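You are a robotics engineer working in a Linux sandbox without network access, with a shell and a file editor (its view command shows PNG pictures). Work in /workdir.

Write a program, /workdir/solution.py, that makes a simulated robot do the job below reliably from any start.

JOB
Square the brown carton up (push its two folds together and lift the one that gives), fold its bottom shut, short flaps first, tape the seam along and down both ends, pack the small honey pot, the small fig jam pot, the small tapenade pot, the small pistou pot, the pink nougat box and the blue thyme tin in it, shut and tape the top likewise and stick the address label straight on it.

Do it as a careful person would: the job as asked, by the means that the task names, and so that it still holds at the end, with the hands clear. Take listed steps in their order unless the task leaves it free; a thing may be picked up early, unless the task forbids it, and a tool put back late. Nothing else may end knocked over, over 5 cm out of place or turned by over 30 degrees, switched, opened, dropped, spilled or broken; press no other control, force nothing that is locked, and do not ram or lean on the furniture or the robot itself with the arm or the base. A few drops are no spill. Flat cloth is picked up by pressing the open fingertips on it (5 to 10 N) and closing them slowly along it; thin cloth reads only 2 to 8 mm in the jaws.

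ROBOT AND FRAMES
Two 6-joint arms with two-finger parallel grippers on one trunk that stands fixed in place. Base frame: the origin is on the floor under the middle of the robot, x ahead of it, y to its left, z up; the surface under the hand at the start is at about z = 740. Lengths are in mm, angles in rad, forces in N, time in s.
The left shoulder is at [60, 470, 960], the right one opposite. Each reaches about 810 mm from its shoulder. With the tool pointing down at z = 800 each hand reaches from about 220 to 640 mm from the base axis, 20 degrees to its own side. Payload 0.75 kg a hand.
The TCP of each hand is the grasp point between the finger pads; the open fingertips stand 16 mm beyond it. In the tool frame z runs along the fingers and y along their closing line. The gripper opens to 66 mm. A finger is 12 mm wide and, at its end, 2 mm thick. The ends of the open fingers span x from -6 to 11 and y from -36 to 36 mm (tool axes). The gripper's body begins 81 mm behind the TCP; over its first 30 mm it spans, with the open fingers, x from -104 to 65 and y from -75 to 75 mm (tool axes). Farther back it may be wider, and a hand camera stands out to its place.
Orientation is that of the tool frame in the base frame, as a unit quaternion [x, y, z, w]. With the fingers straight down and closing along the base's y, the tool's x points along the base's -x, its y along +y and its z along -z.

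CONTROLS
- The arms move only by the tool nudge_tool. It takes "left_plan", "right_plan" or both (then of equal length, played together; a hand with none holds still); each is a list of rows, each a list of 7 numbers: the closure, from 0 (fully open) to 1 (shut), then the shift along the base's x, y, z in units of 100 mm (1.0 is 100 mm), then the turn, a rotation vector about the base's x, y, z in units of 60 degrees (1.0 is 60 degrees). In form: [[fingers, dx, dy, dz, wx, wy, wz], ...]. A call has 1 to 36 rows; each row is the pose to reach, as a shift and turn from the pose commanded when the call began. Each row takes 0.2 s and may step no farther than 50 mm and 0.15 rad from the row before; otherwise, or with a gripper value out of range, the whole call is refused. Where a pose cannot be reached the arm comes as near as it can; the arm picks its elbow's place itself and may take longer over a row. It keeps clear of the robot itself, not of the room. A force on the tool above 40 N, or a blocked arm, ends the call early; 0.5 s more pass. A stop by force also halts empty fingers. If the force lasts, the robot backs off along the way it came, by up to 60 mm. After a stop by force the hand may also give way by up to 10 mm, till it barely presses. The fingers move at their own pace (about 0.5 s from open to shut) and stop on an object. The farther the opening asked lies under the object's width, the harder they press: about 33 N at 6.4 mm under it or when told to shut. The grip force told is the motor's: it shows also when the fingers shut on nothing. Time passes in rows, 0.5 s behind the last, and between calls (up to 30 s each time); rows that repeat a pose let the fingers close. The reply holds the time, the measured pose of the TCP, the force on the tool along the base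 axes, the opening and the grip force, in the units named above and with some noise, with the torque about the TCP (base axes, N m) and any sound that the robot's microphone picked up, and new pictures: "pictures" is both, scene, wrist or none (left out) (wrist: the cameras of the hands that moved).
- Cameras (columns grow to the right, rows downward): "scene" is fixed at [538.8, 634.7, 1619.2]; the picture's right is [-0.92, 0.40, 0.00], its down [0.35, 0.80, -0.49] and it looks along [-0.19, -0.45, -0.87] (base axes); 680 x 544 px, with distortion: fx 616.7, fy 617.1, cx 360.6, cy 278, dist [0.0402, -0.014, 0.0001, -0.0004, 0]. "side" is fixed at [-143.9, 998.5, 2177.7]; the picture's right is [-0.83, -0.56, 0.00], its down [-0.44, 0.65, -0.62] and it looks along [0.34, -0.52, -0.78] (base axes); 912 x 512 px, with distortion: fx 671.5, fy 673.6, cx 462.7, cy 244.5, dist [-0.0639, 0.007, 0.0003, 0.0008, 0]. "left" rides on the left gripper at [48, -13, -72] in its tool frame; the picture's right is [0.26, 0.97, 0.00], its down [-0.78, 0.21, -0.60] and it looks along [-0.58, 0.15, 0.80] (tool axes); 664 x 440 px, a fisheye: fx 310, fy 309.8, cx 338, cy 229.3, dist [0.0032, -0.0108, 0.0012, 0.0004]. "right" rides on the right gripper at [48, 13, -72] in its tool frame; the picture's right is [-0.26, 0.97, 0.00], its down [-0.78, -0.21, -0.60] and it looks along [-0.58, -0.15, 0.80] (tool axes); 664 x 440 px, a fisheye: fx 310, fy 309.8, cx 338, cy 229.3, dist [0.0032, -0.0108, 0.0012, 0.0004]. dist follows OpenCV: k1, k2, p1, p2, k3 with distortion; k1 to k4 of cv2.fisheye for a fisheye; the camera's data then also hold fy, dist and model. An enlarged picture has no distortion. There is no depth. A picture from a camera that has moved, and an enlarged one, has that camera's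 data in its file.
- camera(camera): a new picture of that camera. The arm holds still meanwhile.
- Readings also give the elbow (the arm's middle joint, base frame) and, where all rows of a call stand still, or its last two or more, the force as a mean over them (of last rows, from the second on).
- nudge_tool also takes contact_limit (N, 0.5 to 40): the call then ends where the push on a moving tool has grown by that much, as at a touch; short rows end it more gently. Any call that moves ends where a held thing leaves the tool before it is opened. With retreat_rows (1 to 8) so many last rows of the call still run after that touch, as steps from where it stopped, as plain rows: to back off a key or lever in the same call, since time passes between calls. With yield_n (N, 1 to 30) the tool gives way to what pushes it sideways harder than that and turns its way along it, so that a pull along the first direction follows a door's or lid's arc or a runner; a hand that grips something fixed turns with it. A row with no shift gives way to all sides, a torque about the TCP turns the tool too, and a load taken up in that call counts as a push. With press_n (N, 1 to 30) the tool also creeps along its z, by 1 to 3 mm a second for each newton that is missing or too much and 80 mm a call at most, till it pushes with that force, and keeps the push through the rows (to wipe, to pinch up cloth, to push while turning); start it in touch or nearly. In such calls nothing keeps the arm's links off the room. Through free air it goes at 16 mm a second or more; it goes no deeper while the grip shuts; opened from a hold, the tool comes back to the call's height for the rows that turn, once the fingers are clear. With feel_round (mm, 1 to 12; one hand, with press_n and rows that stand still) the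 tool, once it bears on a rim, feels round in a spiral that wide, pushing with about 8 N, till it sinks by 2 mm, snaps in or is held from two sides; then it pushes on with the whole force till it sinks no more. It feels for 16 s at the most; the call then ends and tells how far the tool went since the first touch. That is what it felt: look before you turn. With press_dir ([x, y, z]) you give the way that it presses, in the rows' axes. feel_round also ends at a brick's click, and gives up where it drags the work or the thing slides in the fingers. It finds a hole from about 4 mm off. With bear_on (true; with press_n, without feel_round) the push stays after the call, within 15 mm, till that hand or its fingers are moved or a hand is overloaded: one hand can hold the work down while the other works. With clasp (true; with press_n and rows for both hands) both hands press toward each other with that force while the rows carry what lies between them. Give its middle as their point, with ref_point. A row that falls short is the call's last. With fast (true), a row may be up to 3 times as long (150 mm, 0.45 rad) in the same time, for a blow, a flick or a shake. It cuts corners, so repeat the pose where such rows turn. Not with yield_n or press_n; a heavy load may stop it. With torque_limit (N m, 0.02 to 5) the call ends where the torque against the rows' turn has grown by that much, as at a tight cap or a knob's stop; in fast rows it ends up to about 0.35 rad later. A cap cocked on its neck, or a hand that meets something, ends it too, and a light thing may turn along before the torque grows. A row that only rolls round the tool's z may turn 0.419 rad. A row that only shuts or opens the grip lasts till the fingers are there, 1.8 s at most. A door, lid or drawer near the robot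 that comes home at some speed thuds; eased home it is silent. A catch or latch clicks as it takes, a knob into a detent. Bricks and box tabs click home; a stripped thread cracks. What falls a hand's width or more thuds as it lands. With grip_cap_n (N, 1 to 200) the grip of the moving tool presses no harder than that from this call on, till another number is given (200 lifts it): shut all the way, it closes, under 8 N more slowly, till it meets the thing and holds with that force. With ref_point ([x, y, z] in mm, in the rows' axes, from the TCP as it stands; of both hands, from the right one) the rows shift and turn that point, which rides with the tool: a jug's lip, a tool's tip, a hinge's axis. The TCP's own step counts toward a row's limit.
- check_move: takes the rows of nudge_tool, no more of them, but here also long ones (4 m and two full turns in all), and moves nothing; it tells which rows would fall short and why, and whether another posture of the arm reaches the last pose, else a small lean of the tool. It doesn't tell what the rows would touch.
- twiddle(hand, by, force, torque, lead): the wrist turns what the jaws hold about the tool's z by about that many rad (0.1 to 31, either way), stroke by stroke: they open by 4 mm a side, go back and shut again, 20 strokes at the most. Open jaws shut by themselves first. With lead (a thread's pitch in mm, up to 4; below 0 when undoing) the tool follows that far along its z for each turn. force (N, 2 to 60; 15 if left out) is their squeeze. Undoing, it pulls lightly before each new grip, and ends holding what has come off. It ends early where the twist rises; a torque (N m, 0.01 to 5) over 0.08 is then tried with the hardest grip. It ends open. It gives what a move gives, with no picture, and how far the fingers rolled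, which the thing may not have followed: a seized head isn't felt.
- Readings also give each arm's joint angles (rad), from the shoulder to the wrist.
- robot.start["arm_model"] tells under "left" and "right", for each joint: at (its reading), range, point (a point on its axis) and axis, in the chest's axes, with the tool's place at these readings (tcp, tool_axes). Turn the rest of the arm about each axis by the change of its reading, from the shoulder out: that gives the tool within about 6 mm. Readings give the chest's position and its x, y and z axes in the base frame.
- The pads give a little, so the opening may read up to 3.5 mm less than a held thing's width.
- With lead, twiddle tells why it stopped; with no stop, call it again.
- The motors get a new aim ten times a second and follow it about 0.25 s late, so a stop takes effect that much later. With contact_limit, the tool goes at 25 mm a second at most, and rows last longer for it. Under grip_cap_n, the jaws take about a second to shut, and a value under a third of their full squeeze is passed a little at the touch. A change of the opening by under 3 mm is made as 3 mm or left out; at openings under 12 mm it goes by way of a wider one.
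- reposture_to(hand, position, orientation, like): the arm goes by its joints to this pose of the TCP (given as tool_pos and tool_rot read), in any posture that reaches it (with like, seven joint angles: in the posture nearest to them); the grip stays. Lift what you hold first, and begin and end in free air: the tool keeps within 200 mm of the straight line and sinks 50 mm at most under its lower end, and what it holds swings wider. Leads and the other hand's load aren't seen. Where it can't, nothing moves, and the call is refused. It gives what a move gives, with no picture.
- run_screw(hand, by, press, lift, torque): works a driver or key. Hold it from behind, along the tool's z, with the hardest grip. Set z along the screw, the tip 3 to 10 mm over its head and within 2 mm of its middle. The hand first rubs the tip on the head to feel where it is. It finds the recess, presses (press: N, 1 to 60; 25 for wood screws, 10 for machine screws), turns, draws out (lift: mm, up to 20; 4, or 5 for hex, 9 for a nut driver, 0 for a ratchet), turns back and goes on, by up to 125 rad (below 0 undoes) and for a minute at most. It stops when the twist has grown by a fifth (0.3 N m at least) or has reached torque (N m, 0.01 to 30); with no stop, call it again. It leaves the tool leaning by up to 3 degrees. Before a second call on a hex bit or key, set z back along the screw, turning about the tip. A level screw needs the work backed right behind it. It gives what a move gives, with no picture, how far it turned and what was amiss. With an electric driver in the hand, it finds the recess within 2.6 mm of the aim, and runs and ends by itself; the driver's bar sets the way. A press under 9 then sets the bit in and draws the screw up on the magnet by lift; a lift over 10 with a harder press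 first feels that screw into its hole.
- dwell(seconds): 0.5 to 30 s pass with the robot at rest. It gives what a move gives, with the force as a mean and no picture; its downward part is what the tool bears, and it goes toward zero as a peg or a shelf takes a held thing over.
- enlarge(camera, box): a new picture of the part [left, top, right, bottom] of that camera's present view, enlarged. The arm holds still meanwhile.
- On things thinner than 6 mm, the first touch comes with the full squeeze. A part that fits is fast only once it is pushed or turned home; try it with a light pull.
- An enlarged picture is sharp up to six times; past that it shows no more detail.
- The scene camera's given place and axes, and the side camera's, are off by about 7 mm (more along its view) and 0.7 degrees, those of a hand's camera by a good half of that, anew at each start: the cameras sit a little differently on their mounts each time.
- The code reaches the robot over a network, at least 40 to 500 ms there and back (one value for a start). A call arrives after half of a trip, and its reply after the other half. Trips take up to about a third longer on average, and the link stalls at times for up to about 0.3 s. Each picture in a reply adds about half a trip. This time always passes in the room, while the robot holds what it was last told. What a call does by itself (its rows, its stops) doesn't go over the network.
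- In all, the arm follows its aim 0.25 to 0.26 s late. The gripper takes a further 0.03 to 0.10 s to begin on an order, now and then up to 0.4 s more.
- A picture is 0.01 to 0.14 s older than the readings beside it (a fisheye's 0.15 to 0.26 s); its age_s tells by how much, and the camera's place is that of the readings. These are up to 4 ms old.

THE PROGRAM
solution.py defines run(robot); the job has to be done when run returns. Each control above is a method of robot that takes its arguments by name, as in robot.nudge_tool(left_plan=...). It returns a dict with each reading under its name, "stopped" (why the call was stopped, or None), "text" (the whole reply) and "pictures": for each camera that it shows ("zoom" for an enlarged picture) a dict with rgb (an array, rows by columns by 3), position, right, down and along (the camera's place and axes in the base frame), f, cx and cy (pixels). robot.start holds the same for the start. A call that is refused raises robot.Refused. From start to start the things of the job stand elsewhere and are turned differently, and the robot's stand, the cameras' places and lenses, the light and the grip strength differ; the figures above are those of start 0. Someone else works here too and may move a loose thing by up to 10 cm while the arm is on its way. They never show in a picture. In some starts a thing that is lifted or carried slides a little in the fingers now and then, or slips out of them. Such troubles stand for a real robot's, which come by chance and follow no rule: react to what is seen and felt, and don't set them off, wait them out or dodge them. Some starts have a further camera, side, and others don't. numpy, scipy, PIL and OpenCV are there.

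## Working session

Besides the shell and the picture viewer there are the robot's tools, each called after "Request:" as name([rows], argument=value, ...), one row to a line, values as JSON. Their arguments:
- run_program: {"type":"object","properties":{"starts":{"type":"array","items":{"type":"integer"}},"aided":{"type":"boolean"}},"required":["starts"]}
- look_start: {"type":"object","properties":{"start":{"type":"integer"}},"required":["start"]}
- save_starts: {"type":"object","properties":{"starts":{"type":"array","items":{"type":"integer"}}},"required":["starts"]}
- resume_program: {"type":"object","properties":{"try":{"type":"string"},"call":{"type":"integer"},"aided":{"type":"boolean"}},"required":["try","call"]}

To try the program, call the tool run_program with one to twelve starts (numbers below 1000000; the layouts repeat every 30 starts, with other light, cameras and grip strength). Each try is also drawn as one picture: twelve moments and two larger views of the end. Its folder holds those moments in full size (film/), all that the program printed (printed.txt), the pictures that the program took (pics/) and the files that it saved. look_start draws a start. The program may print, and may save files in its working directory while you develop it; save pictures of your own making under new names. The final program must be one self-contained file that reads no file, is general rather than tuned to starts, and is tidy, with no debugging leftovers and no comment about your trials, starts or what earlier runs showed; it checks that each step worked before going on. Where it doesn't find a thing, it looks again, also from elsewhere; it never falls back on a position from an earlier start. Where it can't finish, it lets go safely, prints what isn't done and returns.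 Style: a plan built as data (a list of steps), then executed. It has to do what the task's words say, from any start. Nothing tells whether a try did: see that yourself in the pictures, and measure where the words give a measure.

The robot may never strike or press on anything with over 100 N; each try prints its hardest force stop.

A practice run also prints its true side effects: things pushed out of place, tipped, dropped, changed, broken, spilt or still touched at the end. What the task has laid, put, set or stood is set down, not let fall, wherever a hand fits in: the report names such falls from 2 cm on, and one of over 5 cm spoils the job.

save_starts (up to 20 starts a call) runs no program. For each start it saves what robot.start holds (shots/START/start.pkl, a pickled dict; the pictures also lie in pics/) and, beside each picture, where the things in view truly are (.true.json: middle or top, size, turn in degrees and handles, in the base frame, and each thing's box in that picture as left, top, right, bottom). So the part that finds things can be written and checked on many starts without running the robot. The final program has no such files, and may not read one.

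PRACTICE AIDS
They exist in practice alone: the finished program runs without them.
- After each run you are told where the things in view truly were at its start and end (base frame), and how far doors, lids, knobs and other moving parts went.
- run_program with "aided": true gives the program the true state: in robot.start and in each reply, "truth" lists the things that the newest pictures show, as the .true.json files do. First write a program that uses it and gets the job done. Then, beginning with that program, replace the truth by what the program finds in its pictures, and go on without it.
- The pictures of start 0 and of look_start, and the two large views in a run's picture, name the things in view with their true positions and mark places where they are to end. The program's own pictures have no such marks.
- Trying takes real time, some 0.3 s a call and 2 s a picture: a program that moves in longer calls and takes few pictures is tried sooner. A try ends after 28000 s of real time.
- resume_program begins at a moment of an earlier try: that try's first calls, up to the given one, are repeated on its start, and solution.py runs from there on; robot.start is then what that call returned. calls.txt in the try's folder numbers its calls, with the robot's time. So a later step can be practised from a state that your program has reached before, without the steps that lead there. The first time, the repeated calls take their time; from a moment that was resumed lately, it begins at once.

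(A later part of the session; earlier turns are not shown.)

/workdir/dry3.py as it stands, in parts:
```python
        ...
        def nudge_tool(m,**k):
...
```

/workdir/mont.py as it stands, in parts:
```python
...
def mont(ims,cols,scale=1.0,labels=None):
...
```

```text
truly, parts that move: brown carton left bottom flap turns from 90 (shut) to 0 (open) degrees: 0 at the start, 0 to 125.5 on the way, 89.8 at the end; brown carton front bottom flap turns from 90 (shut) to 0 (open) degrees: 0 at the start, -1.5 to 90.3 on the way, 90 at the end; brown carton left wall turns from 90 (shut) to 0 (open) degrees: 2 at the start, 2 to 135 on the way, 88 at the end; brown carton back bottom flap turns from 90 (shut) to 0 (open) degrees: 0 at the start, -0.1 to 90.3 on the way, 90 at the end; brown carton right bottom flap turns from 90 (shut) to 0 (open) degrees: -0 at the start, -0 to 122.5 on the way, 89.8 at the end; brown carton back wall turns from 90 (shut) to 0 (open) degrees: 178 at the start, 45 to 178 on the way, 92 at the end; brown carton right wall turns from 90 (shut) to 0 (open) degrees: 2 at the start, 2 to 135 on the way, 88 at the end; brown carton left top flap turns from 90 (shut) to 0 (open) degrees: 0 at the start, 0 to 107.2 on the way, 90 at the end
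Could not pack the fig jam pot: the fig jam pot is not where it was.
The carton is packed, taped and labelled.

start 6013: the program ran to its end; ended at 1073 s after 505 calls; force stops 0; side effects: pc pistou was dropped, not set down; picture: runs/095_start6013/film.png
truly, at the start (base frame, mm): brown carton middle [440.0, 125.0, 742.0], turned -90.0 degrees; small honey pot middle [346.0, 492.0, 769.0], turned -14.0 degrees; brown carton inside top [400.0, 125.0, 838.0], turned -90.0 degrees; small fig jam pot middle [432.0, 471.0, 769.0], turned -14.0 degrees; small tapenade pot middle [326.0, 413.0, 769.0], turned -14.0 degrees; small pistou pot middle [412.0, 391.0, 769.0], turned -14.0 degrees; pink nougat box middle [307.0, 333.0, 762.0], turned -14.0 degrees; blue thyme tin middle [392.0, 312.0, 765.0], turned -14.0 degrees; address label middle [492.0, -265.0, 815.0], turned -90.0 degrees; brown carton back bottom flap middle [346.0, -65.0, 752.0], turned to 0.0 degrees (shut 90.0, open 0.0); brown carton left bottom flap middle [350.0, 135.0, 749.0], turned to 0.0 degrees (shut 90.0, open 0.0); brown carton front bottom flap middle [346.0, 125.0, 742.0], turned to 0.0 degrees (shut 90.0, open 0.0); brown carton right bottom flap middle [350.0, -75.0, 745.0], turned to -0.0 degrees (shut 90.0, open 0.0); brown carton back wall middle [440.0, -65.0, 752.0], turned to 178.0 degrees (shut 90.0, open 0.0); brown carton left wall middle [440.0, 135.0, 749.0], turned to 2.0 degrees (shut 90.0, open 0.0); preserves board middle [369.0, 402.0, 744.0], turned -14.0 degrees
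truly, at the end (base frame, mm): brown carton middle [403.0, 173.0, 787.0], turned 0.0 degrees; small honey pot middle [476.0, 39.0, 768.0], turned -135.0 degrees; small fig jam pot middle [475.0, 106.0, 768.0], turned -53.0 degrees; small tapenade pot middle [414.0, 44.0, 768.0], turned 9.0 degrees; small pistou pot middle [644.0, 179.0, 765.0], turned -26.0 degrees; pink nougat box middle [307.0, 333.0, 762.0], turned -14.0 degrees; blue thyme tin middle [392.0, 311.0, 765.0], turned -14.0 degrees; address label middle [492.0, -265.0, 815.0], turned -90.0 degrees; brown carton front top flap middle [403.0, 172.0, 881.0], turned to 1.1 degrees (shut 90.0, open 0.0); preserves board middle [369.0, 402.0, 744.0], turned -14.0 degrees; red tape gun middle [438.0, -396.0, 769.0], turned 0.0 degrees; label feeder middle [520.0, -265.0, 777.0], turned -90.0 degrees; brown carton left top flap middle [299.0, 76.0, 877.0], turned to 0.0 degrees (shut 90.0, open 0.0); brown carton right top flap middle [512.0, 76.0, 877.0], turned to 1.0 degrees (shut 90.0, open 0.0); brown carton front bottom flap middle [403.0, 125.0, 742.0], turned to 90.1 degrees (shut 90.0, open 0.0); brown carton left wall middle [299.0, 76.0, 787.0], turned to 88.2 degrees (shut 90.0, open 0.0)
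truly, parts that move: brown carton back bottom flap turns from 90 (shut) to 0 (open) degrees: 0 at the start, -0.7 to 90.3 on the way, 90.1 at the end; brown carton left bottom flap turns from 90 (shut) to 0 (open) degrees: 0 at the start, 0 to 124.2 on the way, 89.8 at the end; brown carton front bottom flap turns from 90 (shut) to 0 (open) degrees: 0 at the start, -1.8 to 90.4 on the way, 90.1 at the end; brown carton right bottom flap turns from 90 (shut) to 0 (open) degrees: -0 at the start, -0 to 123.6 on the way, 89.8 at the end; brown carton back wall turns from 90 (shut) to 0 (open) degrees: 178 at the start, 45 to 178 on the way, 91.8 at the end; brown carton left wall turns from 90 (shut) to 0 (open) degrees: 2 at the start, 2 to 135 on the way, 88.2 at the end; brown carton back top flap turns from 90 (shut) to 0 (open) degrees: 0 at the start, -0.9 to 0.1 on the way, 0.1 at the end; brown carton right top flap turns from 90 (shut) to 0 (open) degrees: -0 at the start, -0 to 1 on the way, 1 at the end
Could not pack the fig jam pot: a move was stopped: stopped in row 5 (left hand): the held thing left the tool; the commanded pose is now the measured one.
Could not pack the tapenade pot: the tapenade pot is not where it was.
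Could not pack the pistou pot: a move was stopped: stopped in row 14 (left hand): the held thing left the tool; the commanded pose is now the measured one.
Could not pack the pistou pot: the pistou pot is not to be seen.
Could not pack the pistou pot: the pistou pot is not to be seen.
Could not pack the pistou pot: the pistou pot is not to be seen.
Could not pack the pistou pot: the pistou pot is not to be seen.
Not done: pack the pistou pot; pack the nougat box; pack the thyme tin; bend the left top flap out of the way; fold the short top flaps; push the carton toward the tape gun; fold the long top flaps; take the tape gun; tape the top; put the tape gun back; stick the label on; take the hands away

start 6019: the program ran to its end; ended at 1092 s after 591 calls; force stops 1, the hardest at 40 N; side effects: none; picture: runs/095_start6019/film.png
truly, at the start (base frame, mm): brown carton middle [421.0, 95.0, 742.0], turned -81.0 degrees; small honey pot middle [502.0, 315.0, 769.0], turned 172.0 degrees; brown carton inside top [382.0, 88.0, 838.0], turned -81.0 degrees; small fig jam pot middle [414.0, 327.0, 769.0], turned 172.0 degrees; small tapenade pot middle [513.0, 396.0, 769.0], turned 172.0 degrees; small pistou pot middle [425.0, 408.0, 769.0], turned 172.0 degrees; pink nougat box middle [524.0, 477.0, 762.0], turned 172.0 degrees; blue thyme tin middle [436.0, 489.0, 765.0], turned 172.0 degrees; address label middle [498.0, -314.0, 815.0], turned -90.0 degrees; brown carton back bottom flap middle [358.0, -108.0, 752.0], turned to 0.0 degrees (shut 90.0, open 0.0); brown carton left bottom flap middle [331.0, 91.0, 749.0], turned to 0.0 degrees (shut 90.0, open 0.0); brown carton front bottom flap middle [329.0, 80.0, 742.0], turned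 to 0.0 degrees (shut 90.0, open 0.0); brown carton right bottom flap middle [363.0, -117.0, 745.0], turned to -0.0 degrees (shut 90.0, open 0.0); preserves board middle [469.0, 402.0, 744.0], turned 172.0 degrees; brown carton back wall middle [450.0, -93.0, 752.0], turned to 178.0 degrees (shut 90.0, open 0.0); brown carton left wall middle [420.0, 105.0, 749.0], turned to 2.0 degrees (shut 90.0, open 0.0)
truly, at the end (base frame, mm): brown carton middle [400.0, 63.0, 787.0], turned 2.0 degrees; small honey pot middle [479.0, -67.0, 768.0], turned -7.0 degrees; brown carton inside top [403.0, -33.0, 748.0], turned 2.0 degrees; small fig jam pot middle [472.0, -1.0, 768.0], turned 175.0 degrees; small tapenade pot middle [420.0, -73.0, 768.0], turned -132.0 degrees; small pistou pot middle [412.0, 1.0, 768.0], turned 174.0 degrees; pink nougat box middle [346.0, -66.0, 761.0], turned -88.0 degrees; blue thyme tin middle [347.0, -8.0, 764.0], turned 92.0 degrees; address label middle [403.0, 6.0, 835.0], turned -88.0 degrees; red tape gun middle [416.0, -451.0, 769.0], turned 1.0 degrees; preserves board middle [469.0, 402.0, 744.0], turned 172.0 degrees; label feeder middle [526.0, -314.0, 777.0], turned -90.0 degrees; brown carton back wall middle [411.0, -130.0, 787.0], turned to 91.5 degrees (shut 90.0, open 0.0); brown carton back top flap middle [409.0, -82.0, 833.0], turned to 90.1 degrees (shut 90.0, open 0.0); brown carton left top flap middle [347.0, -34.0, 829.0], turned to 90.0 degrees (shut 90.0, open 0.0); brown carton front top flap middle [401.0, 15.0, 833.0], turned to 90.2 degrees (shut 90.0, open 0.0)
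truly, parts that move: brown carton back bottom flap turns from 90 (shut) to 0 (open) degrees: 0 at the start, -0.9 to 90.3 on the way, 90 at the end; brown carton left bottom flap turns from 90 (shut) to 0 (open) degrees: 0 at the start, 0 to 125.7 on the way, 89.8 at the end; brown carton front bottom flap turns from 90 (shut) to 0 (open) degrees: 0 at the start, -2.5 to 90.3 on the way, 90 at the end; brown carton right bottom flap turns from 90 (shut) to 0 (open) degrees: -0 at the start, -0 to 121.7 on the way, 89.8 at the end; brown carton back wall turns from 90 (shut) to 0 (open) degrees: 178 at the start, 45 to 178 on the way, 91.5 at the end; brown carton left wall turns from 90 (shut) to 0 (open) degrees: 2 at the start, 2 to 135 on the way, 88.5 at the end; brown carton right wall turns from 90 (shut) to 0 (open) degrees: 2 at the start, 2 to 135 on the way, 88.5 at the end; brown carton back top flap turns from 90 (shut) to 0 (open) degrees: 0 at the start, -0.6 to 90.3 on the way, 90.1 at the end
Could not stand it on its bottom: a move was stopped: stopped in row 3 (right hand): the force on the tool passed its limit at 40 N (the readings are from after the stop); the commanded pose is now the measured one.
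Could not pack the honey pot: the honey pot is not where it was.
The carton is packed, taped and labelled.

start 6021: the program ran to its end; ended at 1227 s after 563 calls; force stops 0; side effects: none; picture: runs/095_start6021/film.png
truly, at the start (base frame, mm): brown carton middle [431.0, 132.0, 742.0], turned -97.0 degrees; small honey pot middle [534.0, 410.0, 769.0], turned -104.0 degrees; brown carton inside top [392.0, 137.0, 838.0], turned -97.0 degrees; small fig jam pot middle [513.0, 324.0, 769.0], turned -104.0 degrees; small tapenade pot middle [454.0, 429.0, 769.0], turned -104.0 degrees; small pistou pot middle [433.0, 344.0, 769.0], turned -104.0 degrees; pink nougat box middle [374.0, 448.0, 762.0], turned -104.0 degrees; blue thyme tin middle [354.0, 363.0, 765.0], turned -104.0 degrees; address label middle [482.0, -257.0, 815.0], turned -91.0 degrees; brown carton back bottom flap middle [315.0, -45.0, 752.0], turned to 0.0 degrees (shut 90.0, open 0.0); brown carton left bottom flap middle [343.0, 153.0, 749.0], turned to 0.0 degrees (shut 90.0, open 0.0); brown carton front bottom flap middle [338.0, 143.0, 742.0], turned to 0.0 degrees (shut 90.0, open 0.0); brown carton back wall middle [408.0, -57.0, 752.0], turned to 178.0 degrees (shut 90.0, open 0.0); brown carton left wall middle [432.0, 142.0, 749.0], turned to 2.0 degrees (shut 90.0, open 0.0); brown carton back top flap middle [501.0, -68.0, 752.0], turned to 0.0 degrees (shut 90.0, open 0.0); preserves board middle [444.0, 386.0, 744.0], turned -104.0 degrees
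truly, at the end (base frame, mm): brown carton middle [400.0, 64.0, 787.0], turned 0.0 degrees; small honey pot middle [472.0, -69.0, 768.0], turned 77.0 degrees; brown carton inside top [400.0, -33.0, 748.0], turned 0.0 degrees; small fig jam pot middle [471.0, -1.0, 768.0], turned -83.0 degrees; small tapenade pot middle [412.0, -73.0, 768.0], turned -115.0 degrees; small pistou pot middle [415.0, 4.0, 768.0], turned -82.0 degrees; pink nougat box middle [343.0, -62.0, 761.0], turned -90.0 degrees; blue thyme tin middle [343.0, -7.0, 764.0], turned -90.0 degrees; address label middle [405.0, 3.0, 835.0], turned -90.0 degrees; red tape gun middle [452.0, -406.0, 769.0], turned 3.0 degrees; preserves board middle [444.0, 386.0, 744.0], turned -104.0 degrees; label feeder middle [510.0, -258.0, 777.0], turned -91.0 degrees; brown carton back wall middle [407.0, -130.0, 787.0], turned to 92.0 degrees (shut 90.0, open 0.0); brown carton back top flap middle [407.0, -81.0, 833.0], turned to 90.1 degrees (shut 90.0, open 0.0); brown carton left top flap middle [345.0, -31.0, 829.0], turned to 90.0 degrees (shut 90.0, open 0.0); brown carton front top flap middle [400.0, 16.0, 833.0], turned to 90.2 degrees (shut 90.0, open 0.0)
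truly, parts that move: brown carton back bottom flap turns from 90 (shut) to 0 (open) degrees: 0 at the start, -0.1 to 90.3 on the way, 90 at the end; brown carton left bottom flap turns from 90 (shut) to 0 (open) degrees: 0 at the start, 0 to 124 on the way, 89.8 at the end; brown carton front bottom flap turns from 90 (shut) to 0 (open) degrees: 0 at the start, -1.9 to 90.4 on the way, 90 at the end; brown carton back wall turns from 90 (shut) to 0 (open) degrees: 178 at the start, 45 to 178 on the way, 92 at the end; brown carton left wall turns from 90 (shut) to 0 (open) degrees: 2 at the start, 2 to 135 on the way, 88 at the end; brown carton back top flap turns from 90 (shut) to 0 (open) degrees: 0 at the start, -1.2 to 90.3 on the way, 90.1 at the end; brown carton front top flap turns from 90 (shut) to 0 (open) degrees: 0 at the start, -14.6 to 90.3 on the way, 90.2 at the end; brown carton left top flap turns from 90 (shut) to 0 (open) degrees: 0 at the start, 0 to 108.4 on the way, 90 at the end
The carton is packed, taped and labelled.

start 6027: the program ran to its end; ended at 1290 s after 603 calls; force stops 0; side effects: none; picture: runs/095_start6027/film.png
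truly, at the start (base frame, mm): brown carton middle [398.0, 152.0, 742.0], turned -67.0 degrees; small honey pot middle [430.0, 389.0, 769.0], turned 105.0 degrees; brown carton inside top [361.0, 136.0, 838.0], turned -67.0 degrees; small fig jam pot middle [408.0, 474.0, 769.0], turned 105.0 degrees; small tapenade pot middle [510.0, 411.0, 769.0], turned 105.0 degrees; small pistou pot middle [487.0, 496.0, 769.0], turned 105.0 degrees; pink nougat box middle [589.0, 432.0, 762.0], turned 105.0 degrees; blue thyme tin middle [566.0, 517.0, 765.0], turned 105.0 degrees; address label middle [492.0, -265.0, 815.0], turned -90.0 degrees; brown carton back bottom flap middle [384.0, -60.0, 752.0], turned to 0.0 degrees (shut 90.0, open 0.0); brown carton left bottom flap middle [311.0, 126.0, 749.0], turned to 0.0 degrees (shut 90.0, open 0.0); brown carton front bottom flap middle [311.0, 115.0, 742.0], turned to 0.0 degrees (shut 90.0, open 0.0); brown carton right bottom flap middle [392.0, -68.0, 745.0], turned to -0.0 degrees (shut 90.0, open 0.0); brown carton back wall middle [471.0, -24.0, 752.0], turned to 178.0 degrees (shut 90.0, open 0.0); brown carton left wall middle [394.0, 161.0, 749.0], turned to 2.0 degrees (shut 90.0, open 0.0); brown carton right wall middle [475.0, -33.0, 745.0], turned to 2.0 degrees (shut 90.0, open 0.0)
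truly, at the end (base frame, mm): brown carton middle [403.0, 63.0, 787.0], turned 1.0 degrees; small honey pot middle [477.0, -77.0, 768.0], turned 29.0 degrees; brown carton inside top [405.0, -33.0, 748.0], turned 1.0 degrees; small fig jam pot middle [472.0, 0.0, 768.0], turned 87.0 degrees; small tapenade pot middle [415.0, -76.0, 768.0], turned 16.0 degrees; small pistou pot middle [414.0, 1.0, 768.0], turned 106.0 degrees; pink nougat box middle [343.0, -66.0, 761.0], turned -88.0 degrees; blue thyme tin middle [349.0, -7.0, 764.0], turned 91.0 degrees; address label middle [408.0, 3.0, 835.0], turned -89.0 degrees; red tape gun middle [448.0, -398.0, 769.0], turned 1.0 degrees; label feeder middle [520.0, -265.0, 777.0], turned -90.0 degrees; brown carton back wall middle [410.0, -130.0, 787.0], turned to 91.3 degrees (shut 90.0, open 0.0); brown carton back top flap middle [409.0, -82.0, 833.0], turned to 90.1 degrees (shut 90.0, open 0.0); preserves board middle [498.0, 453.0, 744.0], turned 105.0 degrees; brown carton left top flap middle [348.0, -33.0, 829.0], turned to 90.0 degrees (shut 90.0, open 0.0); brown carton front top flap middle [404.0, 15.0, 833.0], turned to 90.2 degrees (shut 90.0, open 0.0)
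truly, parts that move: brown carton back bottom flap turns from 90 (shut) to 0 (open) degrees: 0 at the start, 0 to 90.3 on the way, 90 at the end; brown carton left bottom flap turns from 90 (shut) to 0 (open) degrees: 0 at the start, 0 to 124.7 on the way, 89.8 at the end; brown carton front bottom flap turns from 90 (shut) to 0 (open) degrees: 0 at the start, -0.7 to 90.4 on the way, 90 at the end; brown carton right bottom flap turns from 90 (shut) to 0 (open) degrees: -0 at the start, -0 to 121.8 on the way, 89.8 at the end; brown carton back wall turns from 90 (shut) to 0 (open) degrees: 178 at the start, 45 to 178 on the way, 91.3 at the end; brown carton left wall turns from 90 (shut) to 0 (open) degrees: 2 at the start, 2 to 135 on the way, 88.7 at the end; brown carton right wall turns from 90 (shut) to 0 (open) degrees: 2 at the start, 2 to 135 on the way, 88.7 at the end; brown carton left top flap turns from 90 (shut) to 0 (open) degrees: 0 at the start, 0 to 106.7 on the way, 90 at the end
Could not pack the tapenade pot: the tapenade pot is not where it was.
Could not pack the thyme tin: the thyme tin is not where it was.
The carton is packed, taped and labelled.
```

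```bash
cd /workdir && ls runs/095_start6016/pics | head -80 | tr '\n' ' '; cat mont.py; cat runs/095_start6016/calls.txt | sed -n 56,90p | tr '\n' ';'
```

```text
000_left.json 000_left.png 000_right.json 000_right.png 000_scene.json 000_scene.png 000_side.json 000_side.png 002_right.json 002_right.png 005_right.json 005_right.png 010_right.json 010_right.png 015_right.json 015_right.png 019_right.json 019_right.png 025_right.json 025_right.png 030_right.json 030_right.png 034_right.json 034_right.png 040_left.json 040_left.png 045_left.json 045_left.png 050_left.json 050_left.png 054_left.json 054_left.png 059_left.json 059_left.png 064_left.json 064_left.png 068_left.json 068_left.png 074_right.json 074_right.png 078_right.json 078_right.png 081_left.json 081_left.png 085_left.json 085_left.png 089_left.json 089_left.png 093_left.json 093_left.png 097_left.json 097_left.png 101_left.json 101_left.png 105_left.json 105_left.png 113_right.json 113_right.png 117_right.json 117_right.png 120_left.json 120_left.png 124_left.json 124_left.png 127_left.json 127_left.png 131_left.json 131_left.png 134_left.json 134_left.png 138_left.json 138_left.png 141_left.json 141_left.png 145_left.json 145_left.png 149_left.json 149_left.png 157_right.json 157_right.png import sys,cv2,numpy as np
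def mont(ims,cols,scale=1.0,labels=None):
    ims=[cv2.imread(i) if isinstance(i,str) else i for i in ims]
    h=max(i.shape[0] for i in ims); w=max(i.shape[1] for i in ims)
    rows=(len(ims)+cols-1)//cols
    out=np.zeros((rows*h,cols*w,3),np.uint8)
    for k,i in enumerate(ims):
        i=i.copy()
        if labels: cv2.putText(i,str(labels[k]),(5,22),0,0.7,(0,255,255),2)
        out[k//cols*h:k//cols*h+i.shape[0],k%cols*w:k%cols*w+i.shape[1]]=i
    if scale!=1: out=cv2.resize(out,None,fx=scale,fy=scale,interpolation=cv2.INTER_AREA if scale<1 else cv2.INTER_CUBIC)
    return out
if __name__=='__main__':
    import os
    out,cols,scale=sys.argv[1],int(sys.argv[2]),float(sys.argv[3])
    f=sys.argv[4:]
    cv2.imwrite(out,mont(f,cols,scale,[os.path.basename(x)[:-4] for x in f]))
56 84.3 s reposture_to;57 86.4 s reposture_to;58 88.4 s reposture_to;59 89.5 s dwell;60 89.6 s camera;61 92.8 s reposture_to;62 93.9 s dwell;63 94.0 s camera;64 97.0 s reposture_to;65 98.1 s dwell;66 98.2 s camera;67 105.1 s reposture_to;68 106.2 s dwell;69 106.3 s camera;70 113.1 s reposture_to;71 114.2 s dwell;72 114.3 s camera;73 120.2 s reposture_to;74 121.3 s dwell;75 121.4 s camera;76 127.7 s reposture_to;77 128.8 s dwell;78 128.9 s camera;79 134.7 s reposture_to;80 135.8 s dwell;81 135.9 s camera;82 142.8 s reposture_to;83 143.9 s dwell;84 144.0 s camera;85 149.0 s nudge_tool;86 149.8 s nudge_tool;87 151.0 s nudge_tool;88 151.8 s nudge_tool;89 154.0 s reposture_to;90 155.1 s dwell;
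```

```bash
cd /workdir/runs/095_start6016/pics && python3 /workdir/mont.py /workdir/v/a.png 3 0.7 081_left.png 085_left.png 089_left.png 093_left.png 120_left.png 124_left.png 127_left.png 131_left.png 134_left.png
```

```text
(no output)
```

View /workdir/v/a.png

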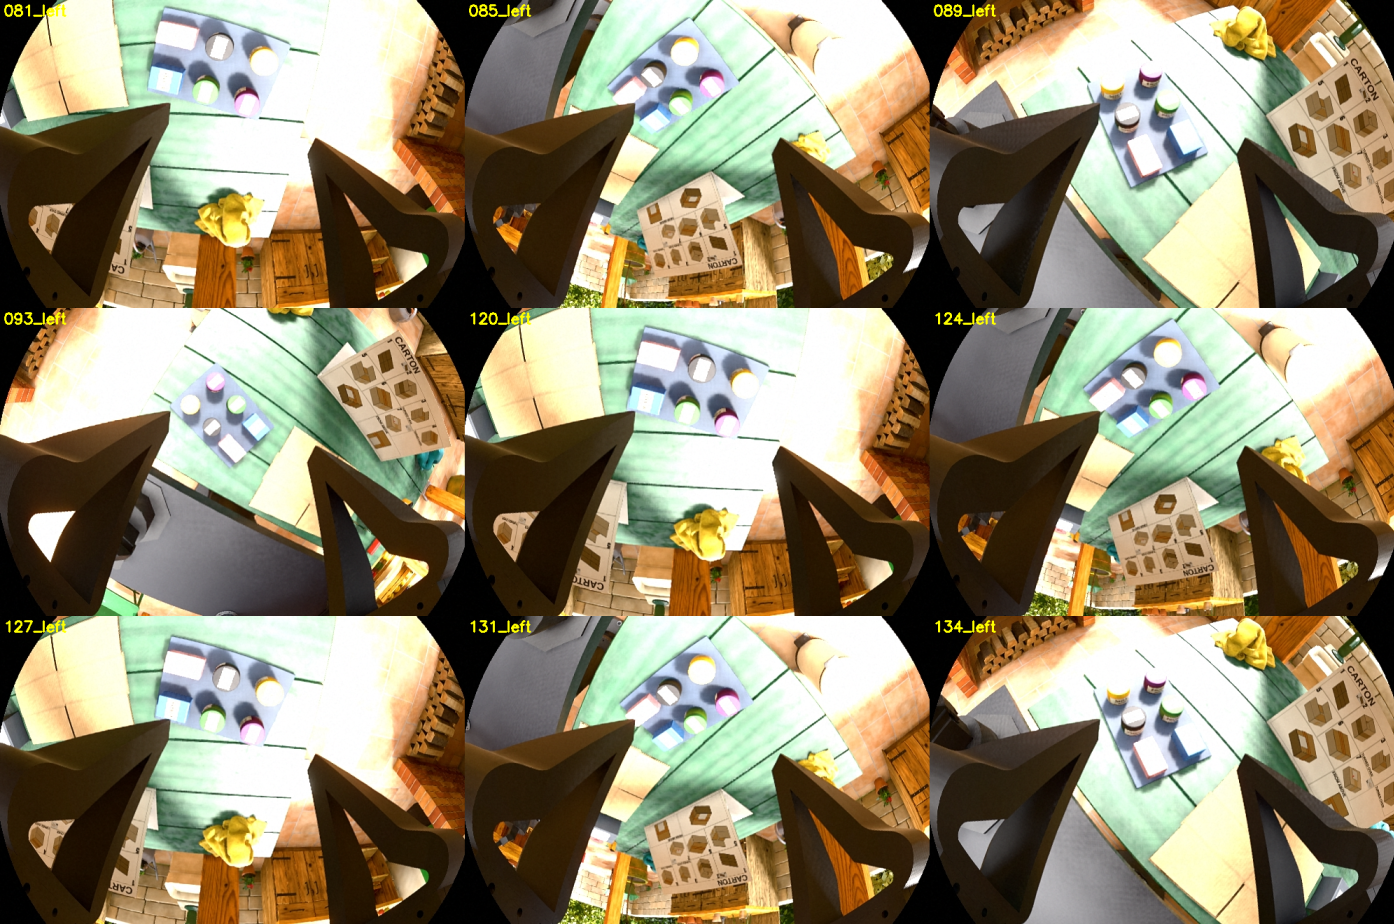

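```bash
cd /workdir && python3 - <<'EOF'
import cv2,numpy as np
from mont import mont
d='runs/095_start6016/pics/'
def crop(f,x,y,w=240,h=180,s=2.5):
    im=cv2.imread(d+f)[y:y+h,x:x+w]; return cv2.resize(im,None,fx=s,fy=s,interpolation=cv2.INTER_CUBIC)
ims=[crop('081_left.png',200,0),crop('089_left.png',200,90),cv2.resize(cv2.imread(d+'000_scene.png'),(600,450)),cv2.resize(cv2.imread(d+'000_left.png'),(600,400))]
cv2.imwrite('v/a.png',mont(ims,2))
im=cv2.imread(d+'081_left.png')
print(im[30:75:4,228:290:5,1]); print(im[30:75:4,228:290:5,0])
EOF
```

```text
[[157 171 143 113 113 115 119 121 125 124 162 211 196]
 [255 255 253 255 253 181 170 117 116 116 123 195 154]
 [255 255 254 255 255 255 253 255 230 150 116 145 134]
 [253 254 253 255 253 255 255 253 253 254 255 220 123]
 [253 255 255 254 254 253 253 254 255 255 255 196 118]
 [255 255 255 255 255 254 255 255 255 255 255 166 118]
 [254 255 254 254 254 255 255 255 255 255 253 178 161]
 [254 255 255 253 255 255 255 254 255 253 229 188 187]
 [202 252 254 255 255 254 255 255 252 254 229 196 205]
 [207 200 195 198 202 255 255 254 255 255 205 208 207]
 [199 195 195 197 199 198 193 193 241 255 200 212 214]
 [194 200 199 193 197 201 201 204 202 205 213 220 217]]
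[[139 177 148 126 127 132 134 140 146 145 185 237 223]
 [254 255 253 253 251 178 169 125 131 135 142 219 181]
 [255 255 255 254 255 255 254 255 226 151 127 165 158]
 [253 255 253 254 253 255 254 253 254 255 255 221 144]
 [254 255 255 253 254 254 254 253 255 255 254 203 139]
 [255 255 255 255 255 255 255 255 255 255 255 180 138]
 [255 255 254 254 255 255 255 255 255 255 252 197 183]
 [255 255 255 252 252 255 254 254 255 255 233 211 209]
 [227 255 255 255 254 254 255 255 253 253 239 221 229]
 [239 228 218 220 216 255 255 253 255 254 223 235 233]
 [230 225 221 223 224 224 217 216 255 255 229 240 240]
 [224 229 225 219 223 228 227 233 231 232 240 249 245]]
```

View /workdir/v/a.png

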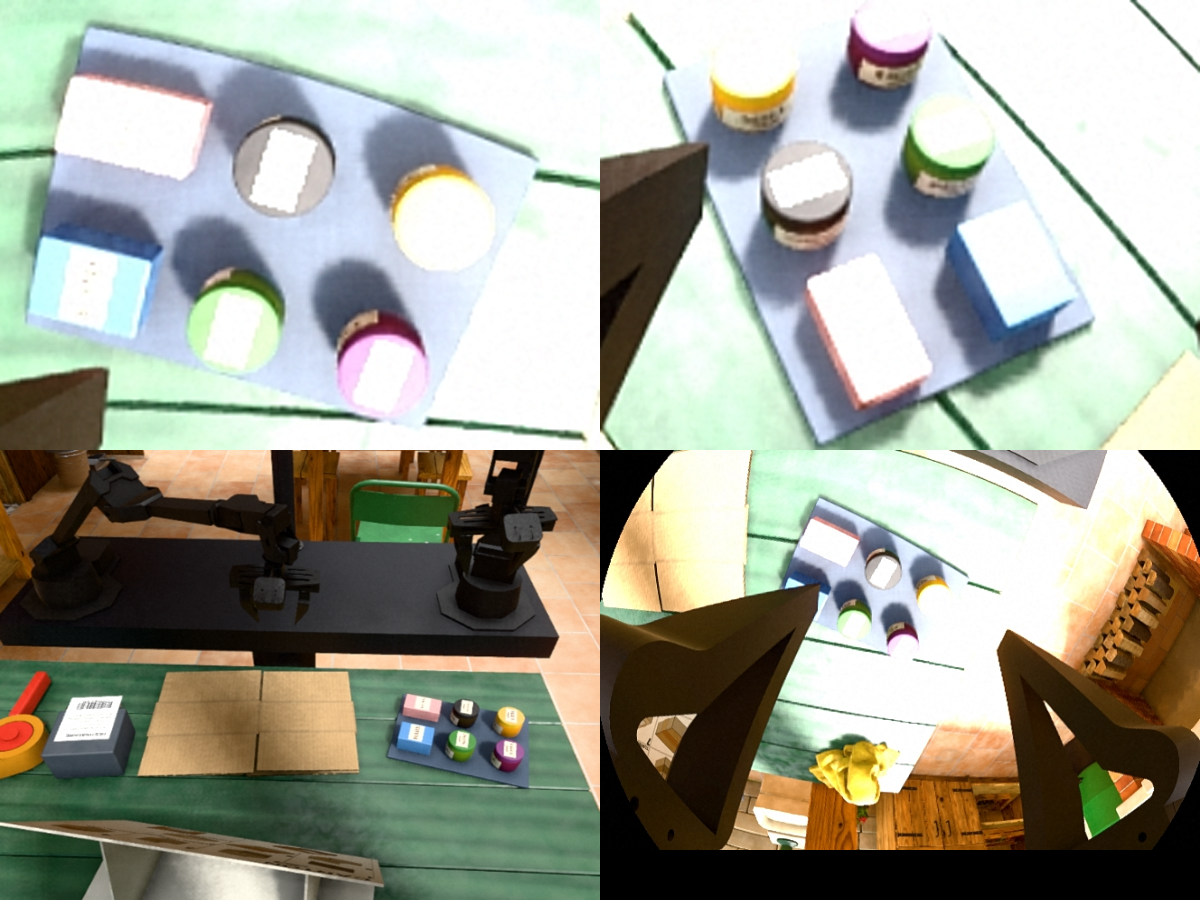

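Request:
save_starts(starts=[7000,7001,7002,7003,7004,7005,7006,7007,7008,7009,7010,7011,7012,7013,7014,7015,7016,7017,7018,7019])

```text
shots/7000: start.pkl, pics/000_scene.true.json, pics/000_right.true.json, pics/000_left.true.json, pics/000_side.true.json
shots/7001: start.pkl, pics/000_scene.true.json, pics/000_right.true.json, pics/000_left.true.json, pics/000_side.true.json
shots/7002: start.pkl, pics/000_scene.true.json, pics/000_right.true.json, pics/000_left.true.json, pics/000_side.true.json
shots/7003: start.pkl, pics/000_scene.true.json, pics/000_right.true.json, pics/000_left.true.json, pics/000_side.true.json
shots/7004: start.pkl, pics/000_scene.true.json, pics/000_right.true.json, pics/000_left.true.json, pics/000_side.true.json
shots/7005: start.pkl, pics/000_scene.true.json, pics/000_right.true.json, pics/000_left.true.json, pics/000_side.true.json
shots/7006: start.pkl, pics/000_scene.true.json, pics/000_right.true.json, pics/000_left.true.json, pics/000_side.true.json
shots/7007: start.pkl, pics/000_scene.true.json, pics/000_right.true.json, pics/000_left.true.json, pics/000_side.true.json
shots/7008: start.pkl, pics/000_scene.true.json, pics/000_right.true.json, pics/000_left.true.json, pics/000_side.true.json
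shots/7009: start.pkl, pics/000_scene.true.json, pics/000_right.true.json, pics/000_left.true.json, pics/000_side.true.json
shots/7010: start.pkl, pics/000_scene.true.json, pics/000_right.true.json, pics/000_left.true.json, pics/000_side.true.json
shots/7011: start.pkl, pics/000_scene.true.json, pics/000_right.true.json, pics/000_left.true.json, pics/000_side.true.json
shots/7012: start.pkl, pics/000_scene.true.json, pics/000_right.true.json, pics/000_left.true.json, pics/000_side.true.json
shots/7013: start.pkl, pics/000_scene.true.json, pics/000_right.true.json, pics/000_left.true.json, pics/000_side.true.json
shots/7014: start.pkl, pics/000_scene.true.json, pics/000_right.true.json, pics/000_left.true.json, pics/000_side.true.json
shots/7015: start.pkl, pics/000_scene.true.json, pics/000_right.true.json, pics/000_left.true.json, pics/000_side.true.json
shots/7016: start.pkl, pics/000_scene.true.json, pics/000_right.true.json, pics/000_left.true.json, pics/000_side.true.json
shots/7017: start.pkl, pics/000_scene.true.json, pics/000_right.true.json, pics/000_left.true.json, pics/000_side.true.json
shots/7018: start.pkl, pics/000_scene.true.json, pics/000_right.true.json, pics/000_left.true.json, pics/000_side.true.json
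shots/7019: start.pkl, pics/000_scene.true.json, pics/000_right.true.json, pics/000_left.true.json, pics/000_side.true.json
```

```bash
cd /workdir && cat > solution.py <<'EOF'
def run(robot):
    robot.camera(camera='left')
    robot.enlarge(camera='left', box=[200, 40, 420, 200])
    robot.nudge_tool(left_plan=[[0, .15*k, .1*k, -.35*k, 0, 0, 0] for k in range(1, 6)] + [[0, .75, .5, -1.75, 0, 0, 0]] * 3)
    robot.camera(camera='left')
    robot.dwell(seconds=5)
    robot.camera(camera='left')
    robot.nudge_tool(left_plan=[[1, 0, 0, 0, 0, 0, 0]] * 4)
    robot.camera(camera='left')
    robot.camera(camera='right')
EOF
```

```text
(no output)
```

Request:
run_program(starts=[6016], aided=true)

```text
start 6016: the program ran to its end; ended at 11 s after 9 calls; force stops 0; side effects: none; picture: runs/097_start6016/film.png
truly, at the start (base frame, mm): brown carton middle [357.0, 73.0, 742.0], turned -86.0 degrees; small honey pot middle [375.0, 471.0, 769.0], turned -14.0 degrees; brown carton inside top [318.0, 70.0, 838.0], turned -86.0 degrees; small fig jam pot middle [461.0, 449.0, 769.0], turned -14.0 degrees; small tapenade pot middle [355.0, 391.0, 769.0], turned -14.0 degrees; small pistou pot middle [440.0, 369.0, 769.0], turned -14.0 degrees; pink nougat box middle [335.0, 312.0, 762.0], turned -14.0 degrees; blue thyme tin middle [420.0, 290.0, 765.0], turned -14.0 degrees; address label middle [431.0, -306.0, 815.0], turned -84.0 degrees; brown carton left bottom flap middle [267.0, 77.0, 749.0], turned to 0.0 degrees (shut 90.0, open 0.0); brown carton front bottom flap middle [264.0, 66.0, 742.0], turned to 0.0 degrees (shut 90.0, open 0.0); brown carton left wall middle [356.0, 83.0, 749.0], turned to 2.0 degrees (shut 90.0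, open 0.0); brown carton back bottom flap middle [277.0, -123.0, 752.0], turned to 0.0 degrees (shut 90.0, open 0.0); brown carton back wall middle [370.0, -117.0, 752.0], turned to 178.0 degrees (shut 90.0, open 0.0); brown carton left top flap middle [446.0, 89.0, 749.0], turned to 0.0 degrees (shut 90.0, open 0.0); brown carton front top flap middle [451.0, 79.0, 742.0], turned to 0.0 degrees (shut 90.0, open 0.0)
truly, at the end (base frame, mm): brown carton middle [357.0, 73.0, 742.0], turned -86.0 degrees; small honey pot middle [375.0, 471.0, 769.0], turned -14.0 degrees; brown carton inside top [318.0, 70.0, 838.0], turned -86.0 degrees; small fig jam pot middle [461.0, 449.0, 769.0], turned -14.0 degrees; small tapenade pot middle [355.0, 391.0, 769.0], turned -14.0 degrees; small pistou pot middle [440.0, 369.0, 769.0], turned -14.0 degrees; pink nougat box middle [335.0, 312.0, 762.0], turned -14.0 degrees; blue thyme tin middle [420.0, 290.0, 765.0], turned -14.0 degrees; address label middle [431.0, -306.0, 815.0], turned -84.0 degrees; preserves board middle [398.0, 380.0, 744.0], turned -14.0 degrees; brown carton left bottom flap middle [267.0, 77.0, 749.0], turned to 0.0 degrees (shut 90.0, open 0.0); brown carton front bottom flap middle [264.0, 66.0, 742.0], turned to 0.0 degrees (shut 90.0, open 0.0); brown carton left wall middle [356.0, 83.0, 749.0], turned to 2.0 degrees (shut 90.0, open 0.0); brown carton back bottom flap middle [277.0, -123.0, 752.0], turned to 0.0 degrees (shut 90.0, open 0.0); brown carton back wall middle [370.0, -117.0, 752.0], turned to 178.0 degrees (shut 90.0, open 0.0); brown carton left top flap middle [446.0, 89.0, 749.0], turned to 0.0 degrees (shut 90.0, open 0.0)
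truly, parts that move: brown carton left bottom flap turns from 90 (shut) to 0 (open) degrees: 0 at the start, 0 to 0 on the way, 0 at the end; brown carton front bottom flap turns from 90 (shut) to 0 (open) degrees: 0 at the start, 0 to 0 on the way, 0 at the end; brown carton left wall turns from 90 (shut) to 0 (open) degrees: 2 at the start, 2 to 2 on the way, 2 at the end; brown carton back bottom flap turns from 90 (shut) to 0 (open) degrees: 0 at the start, 0 to 0 on the way, 0 at the end; brown carton back wall turns from 90 (shut) to 0 (open) degrees: 178 at the start, 178 to 178 on the way, 178 at the end; brown carton left top flap turns from 90 (shut) to 0 (open) degrees: 0 at the start, 0 to 0 on the way, 0 at the end; brown carton front top flap turns from 90 (shut) to 0 (open) degrees: 0 at the start, 0 to 0 on the way, 0 at the end
```

```bash
cd /workdir && cp old/solution095.py solution.py && cd runs/097_start6016/pics && ls *.png | tr '\n' ' ' && python3 /workdir/mont.py /workdir/v/a.png 3 0.55 $(ls *.png | grep -v "^000" | head -9); cd /workdir; python3 - <<'EOF'
import cv2,numpy as np,glob
rows=[]
for d in sorted(glob.glob('shots/*'))+sorted(glob.glob('runs/08[67]_*')+glob.glob('runs/09[25]_*')):
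    o=[]
    for c in('left','right','scene'):
        im=cv2.imread(d+'/pics/000_%s.png'%c)
        if im is None: break
        o.append(((im.min(-1)>245).mean()*100,np.median(im[im.max(-1)>6]),im.mean()))
    else: rows.append((d,o))
rows.sort(key=lambda r:-max(r[1][0][0],r[1][1][0]))
print(len(rows))
for d,o in rows[:12]+rows[-3:]: print(d,' | '.join('%.1f%% med %.0f mean %.0f'%x for x in o))
EOF
```

```text
000_left.png 000_right.png 000_scene.png 000_side.png 001_left.png 002_zoom.png 004_left.png 007_left.png 009_left.png 010_right.png 90
runs/095_start6016 18.3% med 162 mean 138 | 0.0% med 91 mean 86 | 0.7% med 79 mean 89
runs/087_start4032 6.5% med 145 mean 132 | 0.4% med 114 mean 106 | 0.0% med 81 mean 92
shots/22 5.7% med 93 mean 112 | 0.0% med 101 mean 99 | 0.0% med 74 mean 87
shots/7019 5.1% med 119 mean 118 | 1.5% med 93 mean 96 | 0.0% med 84 mean 99
shots/9 4.8% med 128 mean 127 | 0.3% med 128 mean 116 | 0.0% med 87 mean 106
shots/4 4.5% med 105 mean 112 | 0.0% med 77 mean 86 | 0.9% med 73 mean 101
runs/086_start3020 4.2% med 134 mean 125 | 0.0% med 80 mean 87 | 0.4% med 82 mean 99
runs/092_start5029 4.1% med 91 mean 112 | 0.2% med 90 mean 101 | 3.6% med 88 mean 108
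runs/087_start4027 3.9% med 111 mean 113 | 0.2% med 96 mean 104 | 0.0% med 65 mean 85
shots/28 3.5% med 112 mean 109 | 0.0% med 112 mean 100 | 0.1% med 112 mean 106
runs/092_start5032 3.4% med 126 mean 117 | 0.1% med 109 mean 97 | 0.0% med 101 mean 107
shots/7015 3.3% med 103 mean 112 | 0.0% med 80 mean 88 | 0.1% med 89 mean 104
runs/092_start5036 0.0% med 112 mean 105 | 0.0% med 107 mean 100 | 0.0% med 94 mean 95
runs/092_start5038 0.0% med 87 mean 88 | 0.0% med 104 mean 100 | 0.0% med 70 mean 81
runs/095_start6002 0.0% med 97 mean 99 | 0.0% med 89 mean 94 | 6.1% med 109 mean 127
```

View /workdir/v/a.png

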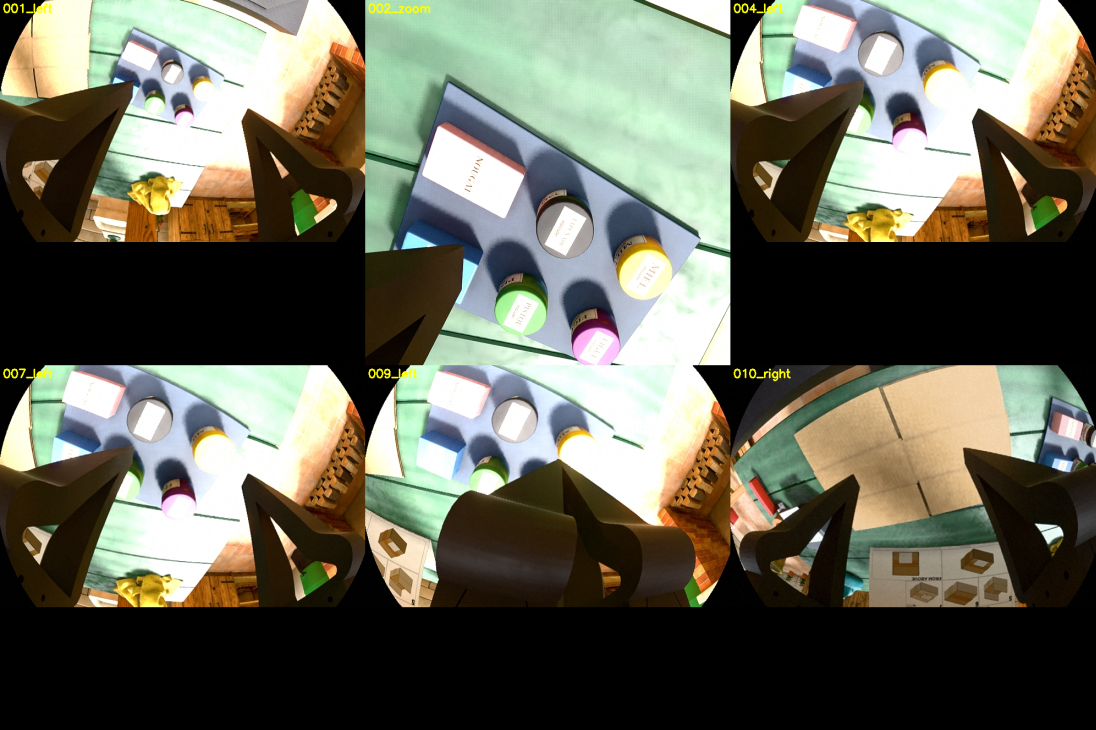

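```bash
cd /workdir && cat runs/097_start6016/pics/002_zoom.json; echo; cat runs/097_start6016/pics/001_left.json; cat > solution.py <<'EOF'
def run(robot):
    p=robot.camera(camera='left')['pictures']['left']; print({k:v for k,v in p.items() if k!='rgb'})
    for box in ([215, 60, 295, 140],[230, 78, 282, 122],[330, 115, 410, 195],[195, 35, 325, 165]):
        r=robot.enlarge(camera='left', box=box); p=r['pictures']['zoom']; print(p['rgb'].shape,{k:v for k,v in p.items() if k!='rgb'}, list(r), list(r['pictures']))
EOF
```

```text
{"position": [237.8, 363.1, 1144.3], "right": [-0.2569, 0.9664, 0.0088], "down": [0.7821, 0.2024, 0.5894], "along": [0.5679, 0.1583, -0.8078], "f": 764.5, "cx": 425.1, "cy": 660.1, "age_s": 0.213}
{"position": [237.6, 363.2, 1144.3], "right": [-0.2568, 0.9664, 0.0098], "down": [0.7829, 0.2021, 0.5884], "along": [0.5666, 0.1588, -0.8085], "f": 310.0, "cx": 338.0, "cy": 229.3, "fy": 309.8, "dist": [0.0032, -0.0108, 0.0012, 0.0004], "model": "fisheye", "age_s": 0.199}
```

Request:
run_program(starts=[6016], aided=true)

```text
start 6016: the program ran to its end; ended at 1 s after 5 calls; force stops 0; side effects: none; picture: runs/098_start6016/film.png
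truly, at the start (base frame, mm): brown carton middle [357.0, 73.0, 742.0], turned -86.0 degrees; small honey pot middle [375.0, 471.0, 769.0], turned -14.0 degrees; brown carton inside top [318.0, 70.0, 838.0], turned -86.0 degrees; small fig jam pot middle [461.0, 449.0, 769.0], turned -14.0 degrees; small tapenade pot middle [355.0, 391.0, 769.0], turned -14.0 degrees; small pistou pot middle [440.0, 369.0, 769.0], turned -14.0 degrees; pink nougat box middle [335.0, 312.0, 762.0], turned -14.0 degrees; blue thyme tin middle [420.0, 290.0, 765.0], turned -14.0 degrees; address label middle [431.0, -306.0, 815.0], turned -84.0 degrees; brown carton left bottom flap middle [267.0, 77.0, 749.0], turned to 0.0 degrees (shut 90.0, open 0.0); brown carton front bottom flap middle [264.0, 66.0, 742.0], turned to 0.0 degrees (shut 90.0, open 0.0); brown carton left wall middle [356.0, 83.0, 749.0], turned to 2.0 degrees (shut 90.0, open 0.0); brown carton back bottom flap middle [277.0, -123.0, 752.0], turned to 0.0 degrees (shut 90.0, open 0.0); brown carton back wall middle [370.0, -117.0, 752.0], turned to 178.0 degrees (shut 90.0, open 0.0); brown carton left top flap middle [446.0, 89.0, 749.0], turned to 0.0 degrees (shut 90.0, open 0.0); brown carton front top flap middle [451.0, 79.0, 742.0], turned to 0.0 degrees (shut 90.0, open 0.0)
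truly, at the end (base frame, mm): brown carton middle [357.0, 73.0, 742.0], turned -86.0 degrees; small honey pot middle [375.0, 471.0, 769.0], turned -14.0 degrees; brown carton inside top [318.0, 70.0, 838.0], turned -86.0 degrees; small fig jam pot middle [461.0, 449.0, 769.0], turned -14.0 degrees; small tapenade pot middle [355.0, 391.0, 769.0], turned -14.0 degrees; small pistou pot middle [440.0, 369.0, 769.0], turned -14.0 degrees; pink nougat box middle [335.0, 312.0, 762.0], turned -14.0 degrees; blue thyme tin middle [420.0, 290.0, 765.0], turned -14.0 degrees; address label middle [431.0, -306.0, 815.0], turned -84.0 degrees; brown carton left bottom flap middle [267.0, 77.0, 749.0], turned to 0.0 degrees (shut 90.0, open 0.0); brown carton front bottom flap middle [264.0, 66.0, 742.0], turned to 0.0 degrees (shut 90.0, open 0.0); brown carton left wall middle [356.0, 83.0, 749.0], turned to 2.0 degrees (shut 90.0, open 0.0); brown carton back bottom flap middle [277.0, -123.0, 752.0], turned to 0.0 degrees (shut 90.0, open 0.0); brown carton back wall middle [370.0, -117.0, 752.0], turned to 178.0 degrees (shut 90.0, open 0.0); brown carton left top flap middle [446.0, 89.0, 749.0], turned to 0.0 degrees (shut 90.0, open 0.0); brown carton front top flap middle [451.0, 79.0, 742.0], turned to 0.0 degrees (shut 90.0, open 0.0)
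truly, parts that move: brown carton left bottom flap turns from 90 (shut) to 0 (open) degrees: 0 at the start, 0 to 0 on the way, 0 at the end; brown carton front bottom flap turns from 90 (shut) to 0 (open) degrees: 0 at the start, 0 to 0 on the way, 0 at the end; brown carton left wall turns from 90 (shut) to 0 (open) degrees: 2 at the start, 2 to 2 on the way, 2 at the end; brown carton back bottom flap turns from 90 (shut) to 0 (open) degrees: 0 at the start, 0 to 0 on the way, 0 at the end; brown carton back wall turns from 90 (shut) to 0 (open) degrees: 178 at the start, 178 to 178 on the way, 178 at the end; brown carton left top flap turns from 90 (shut) to 0 (open) degrees: 0 at the start, 0 to 0 on the way, 0 at the end; brown carton front top flap turns from 90 (shut) to 0 (open) degrees: 0 at the start, 0 to 0 on the way, 0 at the end
{'position': array([ 237.6,  363.2, 1144.3]), 'right': array([-0.2568,  0.9664,  0.0098]), 'down': array([0.7829, 0.2021, 0.5884]), 'along': array([ 0.5666,  0.1588, -0.8085]), 'f': 310.0, 'cx': 338.0, 'cy': 229.3, 'fy': 309.8, 'dist': array([ 0.0032, -0.0108,  0.0012,  0.0004]), 'model': 'fisheye', 'age_s': 0.199}
(664, 664, 3) {'position': array([ 237.8,  363.1, 1144.3]), 'right': array([-0.2568,  0.9664,  0.0089]), 'down': array([0.7821, 0.2024, 0.5893]), 'along': array([ 0.5678,  0.1583, -0.8079]), 'f': 1895.7, 'cx': 914.1, 'cy': 1229.6, 'age_s': 0.203} ['stopped', 'text', '6.12 times; it has an f, cx and cy of its own', 'truth', 'pictures'] ['zoom']
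(664, 664, 3) {'position': array([ 238. ,  363.1, 1144.5]), 'right': array([-0.2568,  0.9664,  0.0082]), 'down': array([0.7815, 0.2027, 0.59  ]), 'along': array([ 0.5685,  0.158 , -0.8073]), 'f': 2477.0, 'cx': 1059.5, 'cy': 1473.9, 'age_s': 0.219} ['stopped', 'text', '7.99 times; it has an f, cx and cy of its own', 'truth', 'pictures'] ['zoom']
(664, 664, 3) {'position': array([ 238. ,  363.1, 1144.5]), 'right': array([-0.2568,  0.9664,  0.0082]), 'down': array([0.7816, 0.2027, 0.59  ]), 'along': array([ 0.5685,  0.158 , -0.8074]), 'f': 2347.9, 'cx': 72.7, 'cy': 925.0, 'age_s': 0.21} ['stopped', 'text', '7.57 times; it has an f, cx and cy of its own', 'truth', 'pictures'] ['zoom']
(664, 664, 3) {'position': array([ 238. ,  363.1, 1144.5]), 'right': array([-0.2568,  0.9664,  0.0082]), 'down': array([0.7816, 0.2027, 0.59  ]), 'along': array([ 0.5685,  0.158 , -0.8074]), 'f': 1133.6, 'cx': 687.9, 'cy': 902.9, 'age_s': 0.193} ['stopped', 'text', '3.66 times; it has an f, cx and cy of its own', 'truth', 'pictures'] ['zoom']
```

```bash
cd /workdir && cp old/solution095.py solution.py && cd runs/098_start6016/pics && python3 /workdir/mont.py /workdir/v/a.png 4 0.45 *zoom.png
```

```text
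(no output)
```

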